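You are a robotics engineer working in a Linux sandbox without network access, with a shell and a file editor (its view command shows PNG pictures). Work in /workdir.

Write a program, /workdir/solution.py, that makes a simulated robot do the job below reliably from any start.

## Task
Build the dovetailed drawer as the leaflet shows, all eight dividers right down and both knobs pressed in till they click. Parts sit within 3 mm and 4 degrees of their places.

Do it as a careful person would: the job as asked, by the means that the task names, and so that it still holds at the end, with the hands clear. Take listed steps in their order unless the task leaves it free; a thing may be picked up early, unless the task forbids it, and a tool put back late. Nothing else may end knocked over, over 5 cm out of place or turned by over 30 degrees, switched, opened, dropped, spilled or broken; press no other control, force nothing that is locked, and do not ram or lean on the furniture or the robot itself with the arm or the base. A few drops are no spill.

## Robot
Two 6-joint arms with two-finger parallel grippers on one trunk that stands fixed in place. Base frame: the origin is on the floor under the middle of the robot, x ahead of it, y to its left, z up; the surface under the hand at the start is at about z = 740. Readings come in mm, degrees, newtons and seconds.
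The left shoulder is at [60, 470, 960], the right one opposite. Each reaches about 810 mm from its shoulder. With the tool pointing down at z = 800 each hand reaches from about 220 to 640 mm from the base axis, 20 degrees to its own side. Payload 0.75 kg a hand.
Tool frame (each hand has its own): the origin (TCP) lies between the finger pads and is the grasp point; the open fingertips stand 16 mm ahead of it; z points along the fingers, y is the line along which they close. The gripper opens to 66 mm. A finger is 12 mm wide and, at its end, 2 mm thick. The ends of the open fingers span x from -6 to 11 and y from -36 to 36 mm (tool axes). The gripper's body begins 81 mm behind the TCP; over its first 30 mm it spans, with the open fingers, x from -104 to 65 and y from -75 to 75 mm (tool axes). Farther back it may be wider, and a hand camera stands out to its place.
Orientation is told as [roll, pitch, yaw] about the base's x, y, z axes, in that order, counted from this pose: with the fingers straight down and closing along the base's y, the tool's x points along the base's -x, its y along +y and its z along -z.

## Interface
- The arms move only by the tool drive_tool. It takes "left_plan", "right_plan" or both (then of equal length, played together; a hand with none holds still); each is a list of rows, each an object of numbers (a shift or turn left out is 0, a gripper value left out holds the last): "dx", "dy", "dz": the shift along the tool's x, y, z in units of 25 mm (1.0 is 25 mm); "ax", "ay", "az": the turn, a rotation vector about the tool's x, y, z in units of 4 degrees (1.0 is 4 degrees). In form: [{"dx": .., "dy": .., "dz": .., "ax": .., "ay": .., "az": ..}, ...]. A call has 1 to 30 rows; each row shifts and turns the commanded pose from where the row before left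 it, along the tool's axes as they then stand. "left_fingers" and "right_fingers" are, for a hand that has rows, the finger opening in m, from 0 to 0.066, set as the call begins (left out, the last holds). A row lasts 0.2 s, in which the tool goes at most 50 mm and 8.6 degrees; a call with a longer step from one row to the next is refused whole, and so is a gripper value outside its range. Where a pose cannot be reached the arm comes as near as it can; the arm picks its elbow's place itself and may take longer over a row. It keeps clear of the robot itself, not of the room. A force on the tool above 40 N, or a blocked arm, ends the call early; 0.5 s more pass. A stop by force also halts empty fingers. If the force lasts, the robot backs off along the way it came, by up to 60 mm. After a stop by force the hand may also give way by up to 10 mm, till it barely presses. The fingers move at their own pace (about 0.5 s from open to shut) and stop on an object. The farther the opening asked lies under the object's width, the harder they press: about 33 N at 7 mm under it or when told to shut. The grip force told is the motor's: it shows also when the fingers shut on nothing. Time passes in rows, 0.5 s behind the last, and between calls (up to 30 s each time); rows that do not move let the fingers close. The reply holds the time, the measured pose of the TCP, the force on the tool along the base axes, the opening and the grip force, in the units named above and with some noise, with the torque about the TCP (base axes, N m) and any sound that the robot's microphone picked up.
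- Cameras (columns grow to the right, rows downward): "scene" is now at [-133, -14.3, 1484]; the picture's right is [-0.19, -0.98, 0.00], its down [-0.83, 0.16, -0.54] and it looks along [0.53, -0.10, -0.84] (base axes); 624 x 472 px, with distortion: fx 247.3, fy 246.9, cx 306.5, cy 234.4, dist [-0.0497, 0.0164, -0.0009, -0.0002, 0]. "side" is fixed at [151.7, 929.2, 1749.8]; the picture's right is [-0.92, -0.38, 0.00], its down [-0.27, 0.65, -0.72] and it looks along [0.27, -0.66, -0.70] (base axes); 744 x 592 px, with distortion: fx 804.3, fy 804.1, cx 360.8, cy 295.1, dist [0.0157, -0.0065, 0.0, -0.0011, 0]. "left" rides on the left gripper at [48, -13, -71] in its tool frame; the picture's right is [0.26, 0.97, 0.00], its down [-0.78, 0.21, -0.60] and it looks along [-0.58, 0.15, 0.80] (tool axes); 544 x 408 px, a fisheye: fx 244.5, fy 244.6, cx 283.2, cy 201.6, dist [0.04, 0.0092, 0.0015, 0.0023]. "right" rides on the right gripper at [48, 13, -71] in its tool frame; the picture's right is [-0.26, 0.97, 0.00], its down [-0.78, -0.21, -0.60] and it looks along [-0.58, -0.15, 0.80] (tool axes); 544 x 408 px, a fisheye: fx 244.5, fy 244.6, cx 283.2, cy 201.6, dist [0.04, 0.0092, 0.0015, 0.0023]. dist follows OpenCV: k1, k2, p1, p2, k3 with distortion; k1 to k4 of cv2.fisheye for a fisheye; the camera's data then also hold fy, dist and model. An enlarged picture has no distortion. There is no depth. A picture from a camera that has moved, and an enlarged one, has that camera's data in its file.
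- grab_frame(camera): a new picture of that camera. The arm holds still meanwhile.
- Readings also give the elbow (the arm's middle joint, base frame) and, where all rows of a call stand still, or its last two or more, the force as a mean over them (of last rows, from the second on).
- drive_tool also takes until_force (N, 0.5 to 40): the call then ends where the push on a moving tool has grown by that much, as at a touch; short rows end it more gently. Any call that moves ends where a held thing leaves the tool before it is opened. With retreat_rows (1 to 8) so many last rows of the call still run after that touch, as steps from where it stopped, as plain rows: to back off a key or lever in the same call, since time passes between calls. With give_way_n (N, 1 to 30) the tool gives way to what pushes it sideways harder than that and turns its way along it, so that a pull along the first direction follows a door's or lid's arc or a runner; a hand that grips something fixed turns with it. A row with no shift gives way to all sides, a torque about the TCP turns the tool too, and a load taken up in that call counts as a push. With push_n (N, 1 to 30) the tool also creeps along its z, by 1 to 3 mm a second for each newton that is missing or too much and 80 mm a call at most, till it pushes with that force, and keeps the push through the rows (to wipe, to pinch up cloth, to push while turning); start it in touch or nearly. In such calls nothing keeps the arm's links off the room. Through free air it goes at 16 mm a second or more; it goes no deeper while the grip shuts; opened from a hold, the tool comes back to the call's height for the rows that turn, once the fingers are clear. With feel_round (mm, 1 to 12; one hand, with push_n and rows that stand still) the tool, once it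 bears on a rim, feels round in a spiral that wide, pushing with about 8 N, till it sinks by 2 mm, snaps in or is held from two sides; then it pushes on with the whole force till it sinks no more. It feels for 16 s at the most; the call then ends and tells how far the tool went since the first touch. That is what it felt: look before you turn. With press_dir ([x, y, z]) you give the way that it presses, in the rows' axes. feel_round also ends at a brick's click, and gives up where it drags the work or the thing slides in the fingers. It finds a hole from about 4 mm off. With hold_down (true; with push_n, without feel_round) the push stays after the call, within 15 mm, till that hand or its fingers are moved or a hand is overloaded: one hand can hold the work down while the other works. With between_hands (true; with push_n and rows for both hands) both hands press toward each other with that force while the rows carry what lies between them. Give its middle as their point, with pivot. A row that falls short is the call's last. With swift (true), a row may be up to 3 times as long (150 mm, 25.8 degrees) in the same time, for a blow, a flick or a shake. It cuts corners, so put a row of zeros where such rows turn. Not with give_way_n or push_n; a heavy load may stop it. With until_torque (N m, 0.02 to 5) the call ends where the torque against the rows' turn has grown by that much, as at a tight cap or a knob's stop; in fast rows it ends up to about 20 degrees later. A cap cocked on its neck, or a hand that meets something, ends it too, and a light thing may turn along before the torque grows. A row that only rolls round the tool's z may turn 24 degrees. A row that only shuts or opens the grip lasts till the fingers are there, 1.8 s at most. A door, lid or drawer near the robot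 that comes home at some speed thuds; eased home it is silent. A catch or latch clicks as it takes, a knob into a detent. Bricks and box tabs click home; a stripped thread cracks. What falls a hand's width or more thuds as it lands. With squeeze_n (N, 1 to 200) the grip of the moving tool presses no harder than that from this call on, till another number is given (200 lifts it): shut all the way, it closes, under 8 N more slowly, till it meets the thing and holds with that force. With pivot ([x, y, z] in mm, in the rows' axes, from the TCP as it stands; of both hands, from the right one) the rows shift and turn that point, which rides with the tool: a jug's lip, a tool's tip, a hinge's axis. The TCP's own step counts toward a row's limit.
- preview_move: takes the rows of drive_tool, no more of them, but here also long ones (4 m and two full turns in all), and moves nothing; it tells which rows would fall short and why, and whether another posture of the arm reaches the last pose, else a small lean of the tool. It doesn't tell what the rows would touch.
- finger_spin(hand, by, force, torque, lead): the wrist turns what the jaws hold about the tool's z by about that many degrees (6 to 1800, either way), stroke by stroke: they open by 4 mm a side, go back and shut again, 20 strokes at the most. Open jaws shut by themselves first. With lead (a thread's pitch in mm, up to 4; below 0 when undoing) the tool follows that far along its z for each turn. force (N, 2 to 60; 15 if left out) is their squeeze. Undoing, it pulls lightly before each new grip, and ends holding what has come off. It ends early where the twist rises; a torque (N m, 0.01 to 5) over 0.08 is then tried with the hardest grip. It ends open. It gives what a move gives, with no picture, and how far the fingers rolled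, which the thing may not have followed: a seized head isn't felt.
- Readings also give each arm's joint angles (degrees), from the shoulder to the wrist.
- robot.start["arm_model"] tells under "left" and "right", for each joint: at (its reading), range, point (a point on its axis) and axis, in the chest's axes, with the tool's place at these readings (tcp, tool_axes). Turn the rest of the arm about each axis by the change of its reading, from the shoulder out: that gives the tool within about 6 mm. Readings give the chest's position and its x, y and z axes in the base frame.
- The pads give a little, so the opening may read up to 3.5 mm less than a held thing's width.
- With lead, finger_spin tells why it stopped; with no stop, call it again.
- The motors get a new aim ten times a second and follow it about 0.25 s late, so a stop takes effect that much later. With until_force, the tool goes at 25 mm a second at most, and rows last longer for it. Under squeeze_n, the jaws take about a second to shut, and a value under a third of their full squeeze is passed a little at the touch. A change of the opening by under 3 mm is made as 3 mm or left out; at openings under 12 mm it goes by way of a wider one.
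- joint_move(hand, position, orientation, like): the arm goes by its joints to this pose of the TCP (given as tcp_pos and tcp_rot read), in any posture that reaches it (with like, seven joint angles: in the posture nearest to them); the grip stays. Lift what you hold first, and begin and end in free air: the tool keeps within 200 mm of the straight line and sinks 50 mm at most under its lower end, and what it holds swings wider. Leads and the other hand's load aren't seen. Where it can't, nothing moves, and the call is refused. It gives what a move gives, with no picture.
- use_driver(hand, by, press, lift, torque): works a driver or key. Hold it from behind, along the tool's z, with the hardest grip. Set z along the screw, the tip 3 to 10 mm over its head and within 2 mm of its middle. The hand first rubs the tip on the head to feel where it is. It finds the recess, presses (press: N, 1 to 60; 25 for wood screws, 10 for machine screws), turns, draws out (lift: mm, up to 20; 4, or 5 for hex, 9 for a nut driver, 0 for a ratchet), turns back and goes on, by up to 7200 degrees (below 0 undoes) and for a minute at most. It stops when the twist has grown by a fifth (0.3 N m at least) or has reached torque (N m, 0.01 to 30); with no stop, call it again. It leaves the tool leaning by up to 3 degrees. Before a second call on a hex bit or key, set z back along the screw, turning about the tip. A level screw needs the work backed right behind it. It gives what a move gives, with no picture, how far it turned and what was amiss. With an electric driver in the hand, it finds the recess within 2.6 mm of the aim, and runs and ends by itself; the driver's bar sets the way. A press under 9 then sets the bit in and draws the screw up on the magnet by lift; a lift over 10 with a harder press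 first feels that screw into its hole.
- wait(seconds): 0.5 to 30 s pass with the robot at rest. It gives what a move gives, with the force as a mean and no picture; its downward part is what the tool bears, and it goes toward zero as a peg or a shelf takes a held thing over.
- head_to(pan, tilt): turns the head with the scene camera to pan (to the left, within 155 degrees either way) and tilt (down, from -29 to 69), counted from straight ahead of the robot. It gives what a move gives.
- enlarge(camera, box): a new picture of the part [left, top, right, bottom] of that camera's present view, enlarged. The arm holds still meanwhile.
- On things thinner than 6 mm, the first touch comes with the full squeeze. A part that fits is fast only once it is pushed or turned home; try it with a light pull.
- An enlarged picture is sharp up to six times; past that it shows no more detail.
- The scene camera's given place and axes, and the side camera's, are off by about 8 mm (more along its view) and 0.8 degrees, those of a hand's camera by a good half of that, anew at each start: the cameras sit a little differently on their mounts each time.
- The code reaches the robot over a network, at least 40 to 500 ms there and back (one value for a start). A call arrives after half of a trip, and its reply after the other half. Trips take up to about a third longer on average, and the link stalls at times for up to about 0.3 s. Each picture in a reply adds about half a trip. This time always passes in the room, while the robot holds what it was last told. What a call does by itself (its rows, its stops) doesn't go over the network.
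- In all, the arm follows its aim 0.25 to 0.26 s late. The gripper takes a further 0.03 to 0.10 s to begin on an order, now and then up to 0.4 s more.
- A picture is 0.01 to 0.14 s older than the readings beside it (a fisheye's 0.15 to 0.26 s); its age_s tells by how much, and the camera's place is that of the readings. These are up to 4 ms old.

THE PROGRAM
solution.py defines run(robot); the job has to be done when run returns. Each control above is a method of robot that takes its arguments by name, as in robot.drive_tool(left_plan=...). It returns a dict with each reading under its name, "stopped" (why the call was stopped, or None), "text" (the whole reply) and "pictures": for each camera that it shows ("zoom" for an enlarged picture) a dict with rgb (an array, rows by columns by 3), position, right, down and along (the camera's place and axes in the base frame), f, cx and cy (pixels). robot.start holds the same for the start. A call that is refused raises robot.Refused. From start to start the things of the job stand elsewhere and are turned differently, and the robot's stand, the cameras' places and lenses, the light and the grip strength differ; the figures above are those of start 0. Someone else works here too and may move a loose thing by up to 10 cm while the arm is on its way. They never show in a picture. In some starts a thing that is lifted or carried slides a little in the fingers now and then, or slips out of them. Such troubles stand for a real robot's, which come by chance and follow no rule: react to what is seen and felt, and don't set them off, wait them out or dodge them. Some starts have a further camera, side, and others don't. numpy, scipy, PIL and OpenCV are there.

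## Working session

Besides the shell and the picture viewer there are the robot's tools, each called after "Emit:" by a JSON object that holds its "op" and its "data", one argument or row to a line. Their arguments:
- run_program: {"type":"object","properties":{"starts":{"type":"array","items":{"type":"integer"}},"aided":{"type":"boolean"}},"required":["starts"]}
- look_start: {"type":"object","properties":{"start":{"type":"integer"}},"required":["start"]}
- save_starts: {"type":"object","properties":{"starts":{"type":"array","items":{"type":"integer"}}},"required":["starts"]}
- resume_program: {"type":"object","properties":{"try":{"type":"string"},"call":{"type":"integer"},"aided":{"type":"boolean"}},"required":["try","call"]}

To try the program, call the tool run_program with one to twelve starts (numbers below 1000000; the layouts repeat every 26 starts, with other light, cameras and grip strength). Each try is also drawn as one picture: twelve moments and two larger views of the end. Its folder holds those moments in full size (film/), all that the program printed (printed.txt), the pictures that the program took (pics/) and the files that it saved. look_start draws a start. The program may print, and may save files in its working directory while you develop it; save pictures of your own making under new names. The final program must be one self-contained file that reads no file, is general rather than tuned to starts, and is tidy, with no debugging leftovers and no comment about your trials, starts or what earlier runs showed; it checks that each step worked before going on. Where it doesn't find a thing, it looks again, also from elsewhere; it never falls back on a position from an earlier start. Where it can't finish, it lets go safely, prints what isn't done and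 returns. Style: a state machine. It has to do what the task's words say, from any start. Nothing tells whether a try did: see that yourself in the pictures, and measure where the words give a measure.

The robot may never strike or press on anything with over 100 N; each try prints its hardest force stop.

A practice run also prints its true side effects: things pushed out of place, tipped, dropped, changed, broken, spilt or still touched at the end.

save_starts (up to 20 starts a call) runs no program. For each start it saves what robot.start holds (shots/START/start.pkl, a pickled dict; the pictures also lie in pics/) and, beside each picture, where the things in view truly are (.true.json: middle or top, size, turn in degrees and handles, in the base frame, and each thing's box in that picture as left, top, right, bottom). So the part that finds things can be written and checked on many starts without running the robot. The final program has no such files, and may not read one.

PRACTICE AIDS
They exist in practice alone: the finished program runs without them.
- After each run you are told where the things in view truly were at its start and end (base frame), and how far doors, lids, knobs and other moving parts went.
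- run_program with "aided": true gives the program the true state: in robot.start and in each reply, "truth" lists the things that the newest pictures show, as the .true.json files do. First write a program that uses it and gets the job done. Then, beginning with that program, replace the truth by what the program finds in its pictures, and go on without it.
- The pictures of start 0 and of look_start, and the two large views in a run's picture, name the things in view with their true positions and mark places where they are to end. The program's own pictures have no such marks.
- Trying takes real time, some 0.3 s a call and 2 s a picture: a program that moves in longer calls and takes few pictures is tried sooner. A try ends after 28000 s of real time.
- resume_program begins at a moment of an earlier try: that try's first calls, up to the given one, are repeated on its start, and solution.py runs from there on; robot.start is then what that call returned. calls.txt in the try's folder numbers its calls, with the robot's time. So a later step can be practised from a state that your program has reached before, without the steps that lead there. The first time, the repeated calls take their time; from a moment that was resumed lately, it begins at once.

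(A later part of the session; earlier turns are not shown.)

```bash
cd /workdir/dev; cat g_drag.py h_grasp.py z_exp.py e10.py e8.py off.py mont.py; cat /tmp/g1.py
```

```text
# ---------------------------------------------------------------- sliding the bottom to the work place

def spots(xs, ys, step=30):
    """Points over a rectangle, as complex numbers."""
    x, y = (np.linspace(a, b, int((b - a) / step) + 2) for a, b in (xs, ys))
    return (x[:, None] + 1j * y).ravel()


class Room:
    """The free room round places on the table, which are given as complex numbers."""

    LOW, SIZE = np.array([100, -700]), (450, 700)

    def __init__(self, bodies):
        taken = TopView.filled([body.corners() for body in bodies], self.LOW, self.SIZE)
        free, inside = (cv2.distanceTransform(cells, cv2.DIST_L2, 3) for cells in (1 - taken, taken))
        self.map = (free - inside) * TopView.CELL

    def lack(self, places, wanted):
        i, j = (((v - low) / TopView.CELL).astype(int).clip(0, size - 1)
                for v, low, size in zip((places.real, places.imag), self.LOW, self.SIZE))
        return np.maximum(wanted - self.map[i, j], 0)


class Sliding:
    """The bottom is too wide to grip. A fingertip presses on it and drags it, and the rest trails behind."""

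    TOUCHES = np.array([0, 100, -100, 100 + 60j, 100 - 60j, -100 + 60j, -100 - 60j])
    TRAIL = np.array([1e6, 450, 450, 350, 350, 350, 350])
    RIM = np.array([p for p in spots((-120, 120), (-75, 75), 20) if abs(p.real) > 119 or abs(p.imag) > 74])
    WITH_SIDES = spots((-140, 140), (-84, 84), 14)
    WITH_BOARDS = np.r_[spots((-140, 140), (-95, 95)), spots((-85, 85), (-145, -95))]

    def __init__(self, bench):
        loose = [body for body in bench.bodies if body is not bench.bottom]
        self.room, self.later_room = Room(loose), Room([body for body in loose if body.kind != "side"])
        self.shoulders = np.array([complex(*arm.chain.shoulder[:2]) for arm in bench.rig.arms])
        self.place, self.yaw = complex(*bench.bottom.T[:2, 3]), yaw_of(bench.bottom.T)

    def site_cost(self, place, yaw):
        """Low where both arms reach all of the drawer, with its face to the right and room round it."""
        yaw = wrap(yaw, np.pi)
        cost = ((place.real - 365) / 10) ** 2 + ((place.imag + 15) / 45) ** 2 + (yaw / (6 * DEG)) ** 2
        for room, shape in ((self.room, self.WITH_SIDES), (self.later_room, self.WITH_BOARDS)):
            cost = cost + (room.lack(place[:, None] + np.exp(1j * yaw)[:, None] * shape, 16).max(1) / 4) ** 2
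        return cost

    def outcome(self, touches, shifts):
        """The cost of each row of drags, and the bottom's place and yaw after the first of them."""
        count = len(touches)
        place, yaw, cost, first = np.full(count, self.place), np.full(count, self.yaw), np.zeros(count), None
        least = self.room.lack(self.place + np.exp(1j * self.yaw) * self.RIM, 16)
        shares = np.linspace(0, 1, 7)
        for touch, shift in zip(touches.T, shifts.T):
            lever = self.TOUCHES[touch] * np.exp(1j * yaw)
            fingers = (place + lever)[:, None] + shift[:, None] * shares
            angle = np.angle((lever + 1e-6) * np.conj(shift))[:, None]
            turned = 2 * np.arctan(np.tan(angle / 2) * np.exp(-np.outer(abs(shift) / self.TRAIL[touch], shares))) - angle
            places, yaws = fingers - lever[:, None] * np.exp(1j * turned), yaw[:, None] + turned
            rims = places[..., None] + np.exp(1j * yaws)[..., None] * self.RIM
            crowding = (self.room.lack(rims, 16) - least).max((1, 2)).clip(0) + (215 - rims.real.min((1, 2))).clip(0) / 3
            reach = abs(fingers[:, :, None] - self.shoulders).max(1).min(1)
            strain = (reach - 630).clip(0) / 10 + self.room.lack(fingers, 45).max(1) / 3
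            cost += (crowding / 3) ** 2 + (strain ** 2 + 1 + abs(shift) / 150) * (abs(shift) > 1)
            place, yaw = places[:, -1], yaws[:, -1]
            first = first or (place, yaw)
        return cost + self.site_cost(place, yaw), first

    def plan(self):
        """The next drag (from, to, and the pose to be expected), or None if the bottom lies well."""
        dice, count = np.random.default_rng(0), 1200
        touches = dice.integers(len(self.TOUCHES), size=(count, 3))
        used = np.arange(3) <= dice.integers(3, size=(count, 1))
        shifts = dice.normal(size=(count, 3, 2)) @ (70, 70j) * used
        for spread in np.geomspace(50, 4, 16):
            best = np.argsort(self.outcome(touches, shifts)[0] + dice.uniform(0, spread / 5, count))[np.arange(count) % 150]
            touches, shifts = touches[best], shifts[best]
            shifts[150:] += dice.normal(size=(count - 150, 3, 2)) @ (spread, spread * 1j) * (shifts[150:] != 0) / 2
        costs, (places, yaws) = self.outcome(touches, shifts)
        k = np.argmin(costs)
        self.cost, self.best = self.site_cost(np.array([self.place]), np.array([self.yaw]))[0], costs[k]
        if self.cost < costs[k] + 1.5:
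            return None
        start = self.place + self.TOUCHES[touches[k, 0]] * np.exp(1j * self.yaw)
        ends = [np.array([p.real, p.imag, TABLE + FLOOR]) for p in (start, start + shifts[k, 0])]
        return *ends, flat(places[k].real, places[k].imag, TABLE, yaws[k])


# ---------------------------------------------------------------- grasps

def lifted(T, height):
    return pose(EZ * height) @ T


def clearance(T, openings, points):
    """The room between the gripper at this pose and these points, for each opening."""
    local = carry(inverse(T), points)
    local = local[np.linalg.norm(local + 50 * EZ, axis=1) < 140]
    if not len(local):
        return np.full(len(openings), 50.0)
    palm = PALM.depth(local).min() - 4
    local[:, 1] = abs(local[:, 1])
    return np.array([min(palm, FINGERS[1].depth(local - EY * opening / 2).min()) for opening in openings])


def edge_points(bodies):
    deck = np.array([(178, y, 832) for y in range(-600, 600, 4)])
    return np.vstack([deck] + [carry(body.T, body.solid.point[::2]) for body in bodies])


class Grasp:
    """A hold on a part that serves both where the part stands and at its seat."""

    # The height of the fingertips in the part's frame, and their places along it, between grooves and notches.
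    PLACES = dict(side=(WALL - 24, (-19.5, 19.5)), back=(WALL - 26, (-19.7, 19.7, -59, 59)),
                  face=(WALL - 26, (-19.7, 19.7, -59, 59)), long=(DIVIDER - 17, (-19.7, 19.7)),
                  short=(DIVIDER - 14, (-19.5, 19.5, -16, 16, -23, 23)), knob=(-3.5, (-19,)))
    MARGINS = np.array([11, 9, 7, 5, 3.5])

    def __init__(self, arm, hold, flip, cost):
        self.arm, self.hold, self.flip, self.cost = arm, hold, flip, cost
        self.opening = self.release = None

    @staticmethod
    def holds(kind):
        """Tool poses in the part's frame, each with its cost."""
        height, offsets = Grasp.PLACES[kind]
        for offset in offsets:
            for tilt in np.arange(-40, 41, 5):
                for yaw in (0, np.pi):
                    axes = turn(EY * tilt * DEG) @ turn(EZ * yaw) @ DOWN
                    yield pose((offset, 0, height), axes) @ pose((-2.5, 0, -TIP)), (tilt / 20) ** 2 + (offset / 30) ** 2

    @classmethod
    def plan(cls, arms, part, seat, bodies):
        flips = [np.eye(4)] + [flat(0, 0, 0, np.pi)] * (part.kind in ("long", "short"))
        grasps = []
        for arm in arms:
            for hold, cost in cls.holds(part.kind):
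                cost += arm.strain(lifted(part.T @ hold, 75))
                if cost < 60:
                    grasps += [cls(arm, hold, flip, cost + arm.strain(lifted(seat @ flip @ hold, 65))) for flip in flips]
        points, best = edge_points([body for body in bodies if body is not part]), None
        openings = THICKNESS[part.kind] + 2 * cls.MARGINS
        for grasp in sorted(grasps, key=lambda grasp: grasp.cost):
            if best and grasp.cost > best.cost:
                break
            rooms = [np.minimum(cls.MARGINS, clearance(T @ grasp.hold, openings, points)) for T in (part.T, seat @ grasp.flip)]
            grasp.opening, grasp.release = (openings[np.argmax(room)] for room in rooms)
            grasp.cost += sum((max(0, 7 - room.max()) / 1.5) ** 2 for room in rooms)
            best = min(best or grasp, grasp, key=lambda grasp: grasp.cost)
        if best is None or best.cost > 80:
            raise Trouble(f"no hand can take the {part.kind} from where it stands")
        return best

import pickle,time
np.set_printoptions(precision=2,suppress=True,linewidth=200,floatmode='fixed',sign=' ')
def save(name,p,**k):
    cv2.imwrite(name+'.png',p['rgb'][:,:,::-1]); pickle.dump({**{a:v for a,v in p.items() if a!='rgb'},**k},open(name+'.pkl','wb'))
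def tool(p,yaw=0,pitch=0,roll=0): return pose(p,Rotation.from_euler('xyz',[roll,pitch,yaw],degrees=True).as_matrix()@DOWN)
class X:
    def __init__(s,robot,h): s.robot,s.h,s.r=robot,h,robot.start; s.c=Chain(robot.start,h); s.cmd=s.now()
    def now(s): return tool_pose(s.r,s.h)
    def q(s): return s.c.joints(s.now())
    def F(s): return np.array(s.r.get(s.h+'_mean force',s.r[s.h+'_contact_force']))
    def play(s,Ts,fingers=None,**k):
        rows=[]
        for T in Ts:
            D=inverse(s.cmd)@T; rows.append(dict(zip(('dx','dy','dz','ax','ay','az'),map(float,np.r_[D[:3,3]/25,turn_of(D)/DEG/4])))); s.cmd=T
        if fingers is not None: k[s.h+'_fingers']=fingers/1000
        s.r=s.robot.drive_tool(**{s.h+'_plan':rows},**k)
        if s.r['stopped']: print('STOP',s.r['stopped'])
    def line(s,T,step=25,hold=0,**k):
        d,a=apart(s.cmd,T); n=int(max(1,np.ceil(d/step),np.ceil(a/DEG/7)))
        s.play([between(s.cmd,T,i/n) for i in range(1,n+1)]+[T]*hold,**k)
    def jm(s,T):
        s.r=s.robot.joint_move(hand=s.h,position=T[:3,3].tolist(),orientation=Rotation.from_matrix(T[:3,:3]@DOWN).as_euler('xyz',degrees=True).tolist()); s.cmd=T
    def shot(s,name,box=None):
        p=s.robot.enlarge(camera=s.h,box=box)['pictures']['zoom'] if box else s.robot.grab_frame(camera=s.h)['pictures'][s.h]
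        save(name,p,tcp=s.now(),width=s.r[s.h+'_width'])
def draw(view,fit):
    im=np.clip(view.rgb,0,255).astype(np.uint8)[:,:,::-1].copy()
    for e in fit.edges:
        if e.view is view:
            for (u,v),s in zip(view.pixels(e.points()),e.support()):
                cv2.circle(im,(int(u*16),int(v*16)),12,(0,255,0) if s>.5 else (255,255,0) if s>.2 else (0,0,255),-1,cv2.LINE_AA,4)
    return im
def run(robot):
    rig=Rig(robot); bench=Bench(rig)
    for a in rig.arms: a.jump(tool([330,a.side*560,1040],a.side*20))
    bench.aim_head(); bench.survey(); B=bench.bottom; last=None
    for k in range(6):
        S=Sliding(bench); p=S.plan(); print('cost %.1f best %.1f'%(S.cost,S.best),B.T[:2,3],round(yaw_of(B.T)/DEG,1))
        if p is None: break
        start,end,expect=p
        far=lambda a:max(np.linalg.norm((q-a.chain.shoulder)[:2]) for q in(start,end))
        a=min(rig.arms,key=lambda a:far(a)-(25 if a is last else 0))
        if last and last is not a: last.travel(tool([330,last.side*560,1040],last.side*20),900)
        last=a
        rad=np.arctan2(*((start+end)/2-a.chain.shoulder)[1::-1]); tilt=np.arcsin(max(0,far(a)-555)/216)
        R=turn(EZ*rad)@turn(-EY*tilt)@DOWN; G=lambda p:pose(p-R[:,2]*TIP,R)
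        a.travel(G(start+EZ*70),850,opening=0); T0=a.pose
        fit=bench.sight(a,[B]); cv2.imwrite(f'L_{k}.jpg',draw(fit.views[0],fit)); print(a.hand,'tilt',round(tilt/DEG),'sight',twist(T0,a.pose)*(1,1,1,57,57,57),fit.support())
        a.line(G(start+EZ*12)); a.line(G(start),5,free=False); p0=a.pose
        a.send([a.aim]*3,push_n=12)
        n=int(np.linalg.norm(end-start)/8)+2; T=a.aim
        print(a.send([pose((end-start)*i/n)@T for i in range(1,n+1)]+[pose(end-start)@T],push_n=12),a.force)
        p1=a.pose
        a.send([pose(EZ*20*i)@a.aim for i in(1,2,3,4,5)]); a.jump(a.pose)
        old=B.T; B.T=expect; s=bench.locate([B],60)
        if abs(wrap(yaw_of(B.T)-yaw_of(expect)))>1.6: B.T=B.T@flat(0,0,0,np.pi)
        tip=lambda T:T[:3,3]+T[:3,2]*TIP
        print(' want',(end-start)[:2],'went',tip(p1)-tip(p0),'z',tip(p0)[2],'touch',carry(inverse(old),tip(p0))[:2],'->',carry(inverse(B.T),tip(p1))[:2],'turn want %.1f got %.1f'%(wrap(yaw_of(expect)-yaw_of(old))/DEG,wrap(yaw_of(B.T)-yaw_of(old))/DEG),'off',(B.T-expect)[:2,3],'sup %.2f'%s)
def look(bench,arm,name,bodies,scene=True):
    t=time.time()
    views=[bench.hand_view(arm)]+([bench.zoom_on(bodies[:1])] if scene else [])
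    hv=views[0]; T0=arm.pose
    fit=Fit(views,bodies,bench.bodies)
    cols=fit.free([hv.camera]+hv.screens,pose(T0[:3,3]),arm.calibration.doubt(arm.q))
    for g in bench.groups:
        if g[0] in bodies: fit.slide(g,10 if g[0] is bench.bottom else 1.5,5 if g[0] is bench.bottom else .5)
    fit.seek().refine()
    T=hv.camera.T@inverse(arm.mount); arm.calibration.learn(T,fit.covariance[cols,cols])
    print(name,'corr',twist(T0,T)*(1,1,1,57,57,57),'res',twist(arm.pose,T)*(1,1,1,57,57,57),'sup',[np.round(fit.support(view=v),2) for v in views],'bottom',bench.bottom.T[:2,3],round(yaw_of(bench.bottom.T)/DEG,1),'%.1fs'%(time.time()-t))
    for i,v in enumerate(views): cv2.imwrite(f'L_{name}_{i}.jpg',draw(v,fit))
def run(robot):
    rig=Rig(robot); bench=Bench(rig)
    for a in rig.arms: a.jump(tool([330,a.side*560,1040],a.side*20)); print('mount',twist(a.given_mount,a.mount)*(1,1,1,57,57,57))
    bench.aim_head(); bench.survey()
    for g in bench.groups: print(g[0].kind,g[0].T[:2,3],round(yaw_of(g[0].T)/DEG,1))
    a=rig.left; B=bench.bottom
    c=B.T[:3,3]; rad=np.arctan2(*(c-a.chain.shoulder)[1::-1])
    def G(p,z,tilt,yaw=0):
        R=turn(EZ*(rad+yaw*DEG))@turn(-EY*tilt*DEG)@DOWN
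        return pose(np.array([p[0],p[1],z])-R[:,2]*TIP,R)
    tilt=max(0,np.degrees(np.arcsin((np.linalg.norm((c-a.chain.shoulder)[:2])-560)/216)))
    print('tilt',tilt)
    for z in(860,800,770):
        g=G(c,z,tilt); a.travel(g,z); print('miss',twist(a.pose,g)*(1,1,1,57,57,57))
        look(bench,a,f'h{z}',[B]+[b for b in bench.bodies if b is not B and b.kind!='knob'])
    rng=np.random.default_rng(0)
    for k in range(6):
        g=pose(rng.normal(size=3)*2,np.eye(3))@G(c,770,tilt,rng.normal()*.7)
        for j in range(4):
            a.line(g,10); print('  settle',k,j,twist(a.pose,g)*(1,1,1,57,57,57),(a.q-a.calibration.joints(g))/DEG)
    a.line(G(c,750,tilt),5,free=False); print('touch',a.pose[:3,3]+a.pose[:3,2]*TIP,a.force)
    def drag(name,moves,push):
        T=a.aim; aims=[]; tip=T[:3,3]+T[:3,2]*TIP
        for dx,dy,yaw in moves: aims.append(pose((dx,dy,0))@about(tip,EZ*yaw*DEG)@T)
        p0=a.pose; print(name,a.send(aims,push_n=push)); print(rig.reply['text'][:300].replace('\n',' '))
        print('  moved',twist(p0,a.pose)*(1,1,1,57,57,57),a.force,'tip',a.pose[:3,3]+a.pose[:3,2]*TIP)
        look(bench,a,name,[B]+bench.sides)
    drag('press',[(0,0,0)]*3,8)
    drag('twist',[(0,0,2*k) for k in range(1,11)],8)
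    drag('pull',[(-5*k,0,0) for k in range(1,11)],8)
    drag('both',[(-5*k,0,-2*k) for k in range(1,11)],8)
    drag('wiggle',[(15*np.cos(k*np.pi/5)-15,15*np.sin(k*np.pi/5),-1*k) for k in range(1,31)],8)
    a.send([pose((0,0,20*k))@a.aim for k in range(1,4)])
import pickle,json,glob,time,sys,os
for _f in sorted(glob.glob('/workdir/dev/[a-y]_*.py')): exec(compile(open(_f).read(),_f,'exec'))
np.set_printoptions(precision=2,suppress=True,linewidth=200,floatmode='fixed',sign=' ')
def load(path):
    p=pickle.load(open(path+'.pkl','rb')) if os.path.exists(path+'.pkl') else json.load(open(path+'.json'))
    p['rgb']=cv2.imread(path+'.png')[:,:,::-1].copy(); return p
def start(n): return pickle.load(open(f'/workdir/shots/{n%26}/start.pkl','rb'))
def truth_things(n):
    th={}
    for f in glob.glob(f'/workdir/shots/{n%26}/pics/*.true.json'):
        for t in json.load(open(f))['things']: th[(t['name'],tuple(t['centre']))]=t
    return list(th.values())
def truth_bodies(n):
    out=[];L=[];S=[];K=[]
    for t in truth_things(n):
        x,y,_=t['centre'];a=t['yaw']*DEG;nm=t['name']
        if 'bottom' in nm: out.append(Body('bottom',flat(x,y,740,a)))
        elif 'side' in nm: out.append(Body('side',flat(x,y,740,a-np.pi/2)))
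        elif 'back' in nm: out.append(Body('back',flat(x,y,740,a)))
        elif 'face' in nm: out.append(Body('face',flat(x,y,740,a)))
        elif 'long' in nm: L.append((x,y,a))
        elif 'short' in nm: S.append((x,y,a))
        elif 'knob' in nm: K.append((x,y,a))
    for G,h,k,n_ in((L,'long_holder','long',3),(S,'short_holder','short',5)):
        G=np.array(G); c=G.mean(0); d=G[np.argmax(G[:,1])]-G[np.argmin(G[:,1])]; a=np.arctan2(-d[0],d[1])
        H=flat(c[0],c[1],740,a); out.append(Body(h,H))
        out+=[Body(k,H@pose((0,(i-(n_-1)/2)*35,8))) for i in range(n_)]
    c=np.mean(K,0); H=flat(c[0],c[1],740,c[2]+np.pi/2); out.append(Body('tray',H))
    out+=[Body('knob',H@pose((7.8,s*30,20))) for s in(-1,1)]
    return out
def draw(view,fit=None,bodies=None,scale=1,crop=None):
    im=np.clip(view.rgb,0,255).astype(np.uint8)[:,:,::-1].copy()
    if scale!=1: im=cv2.resize(im,None,fx=scale,fy=scale,interpolation=cv2.INTER_CUBIC)
    if fit is not None: es=[e for e in fit.edges if e.view is view]
    else:
        es=[e for e in(Edges(view,b,bodies,4) for b in bodies) if len(e)]
        for e in es: e.search(4)
    for e in es:
        uv=(view.pixels(e.points())+.5)*scale-.5
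        for (u,v),s in zip(uv,e.support()):
            cv2.circle(im,(int(u*16),int(v*16)),14,(0,255,0) if s>.5 else (255,255,0) if s>.2 else (0,0,255),-1,cv2.LINE_AA,4)
    return im
def montage(ims,cols,w=None,out='/workdir/pics/m.png'):
    if w: ims=[cv2.resize(i,None,fx=w/i.shape[1],fy=w/i.shape[1],interpolation=cv2.INTER_AREA) for i in ims]
    w=max(i.shape[1] for i in ims); rows=[]
    for k in range(0,len(ims),cols):
        r=ims[k:k+cols]; h=max(i.shape[0] for i in r)
        r=[cv2.copyMakeBorder(i,0,h-i.shape[0],0,w-i.shape[1],0) for i in r]+[np.zeros((h,w,3),np.uint8)]*(cols-len(r)); rows.append(np.hstack(r))
    cv2.imwrite(out,np.vstack(rows))
def plot(series,size=(460,330),title=''):
    im=np.full((size[1],size[0],3),255,np.uint8); P=np.vstack([np.c_[x,y] for x,y,*_ in series]); lo,hi=P.min(0),P.max(0); hi=hi+1e-9
    f=lambda x,y:np.c_[40+(np.array(x)-lo[0])/(hi[0]-lo[0])*(size[0]-50),size[1]-25-(np.array(y)-lo[1])/(hi[1]-lo[1])*(size[1]-45)].astype(np.int32)
    for (x,y,*o),c in zip(series,[(200,0,0),(0,0,220),(0,150,0),(0,140,200),(150,0,150),(90,90,90)]*5):
        p=f(x,y)
        if not o: cv2.polylines(im,[p],False,c,1,cv2.LINE_AA)
        for q in p: cv2.circle(im,tuple(map(int,q)),2,c,-1)
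    for t,at in((title,(60,14)),('%.2f'%lo[0],(35,size[1]-6)),('%.2f'%hi[0],(size[0]-50,size[1]-6)),('%.2f'%lo[1],(0,size[1]-25)),('%.2f'%hi[1],(0,25))): cv2.putText(im,t,at,0,.42,(0,0,0),1)
    return im
import sys,cv2,numpy as np
# usage: mont.py cols width files...
cols,w=int(sys.argv[1]),int(sys.argv[2]); ims=[]
for f in sys.argv[3:]:
    im=cv2.imread(f); s=w/im.shape[1]; im=cv2.resize(im,None,fx=s,fy=s,interpolation=cv2.INTER_AREA if s<1 else cv2.INTER_CUBIC)[:, :w]
    cv2.putText(im,f.split('/')[-1][:-4],(4,14),0,0.45,(0,255,0),1); ims.append(im)
h=max(i.shape[0] for i in ims); ims=[cv2.copyMakeBorder(i,0,h-i.shape[0],0,w-i.shape[1],0) for i in ims]
while len(ims)%cols: ims.append(np.zeros_like(ims[0]))
cv2.imwrite('/workdir/pics/m.png',np.vstack([np.hstack(ims[i:i+cols]) for i in range(0,len(ims),cols)]))
exec(open('/workdir/dev/off.py').read())
from types import SimpleNamespace as NS
rig=Rig(NS(start=start(0)))
for n in map(int,sys.argv[1:]):
    tb=truth_bodies(n); B=[b for b in tb if b.kind=='bottom'][0]; bench=NS(bodies=tb,bottom=B,rig=rig)
    while (p:=Sliding(bench).plan()): B.T=p[2]
    D=flat(*B.T[:3,3],wrap(yaw_of(B.T),np.pi)); of=lambda k:[b for b in tb if b.kind==k]
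    jobs=list(zip(sorted(of('side'),key=lambda b:b.T[1,3]),[flat(121,0,0,np.pi/2),flat(-121,0,0,-np.pi/2)]))+[(of('back')[0],flat(0,83,0,np.pi)),(of('face')[0],flat(0,-84,0))]
    jobs+=[(k,flat(x,-93,29,np.pi/2)) for k,x in zip(of('knob'),(59,-59))]+[(k,flat(0,y,11)) for k,y in zip(of('long'),LONG_AT)]+[(k,flat(x,0,11,np.pi/2)) for k,x in zip(of('short')[::-1],SHORT_AT[::-1])]
    o=[];t=time.time()
    for b,S in jobs:
        try:
            g=Grasp.plan(rig.arms,b,D@S,tb); tip=carry(g.hold,(2.5,0,TIP))
            o.append('%s %s t%.0f o%.0f %.0f/%.0f c%.0f'%(b.kind[:2],g.arm.hand[0],np.arcsin(g.hold[0,2])/DEG,tip[0],g.opening-THICKNESS[b.kind],g.release-THICKNESS[b.kind],g.cost))
        except Trouble as e: o.append('FAIL '+b.kind)
        b.T=D@S
    print(n,'%.0fs'%(time.time()-t),' | '.join(o))
```

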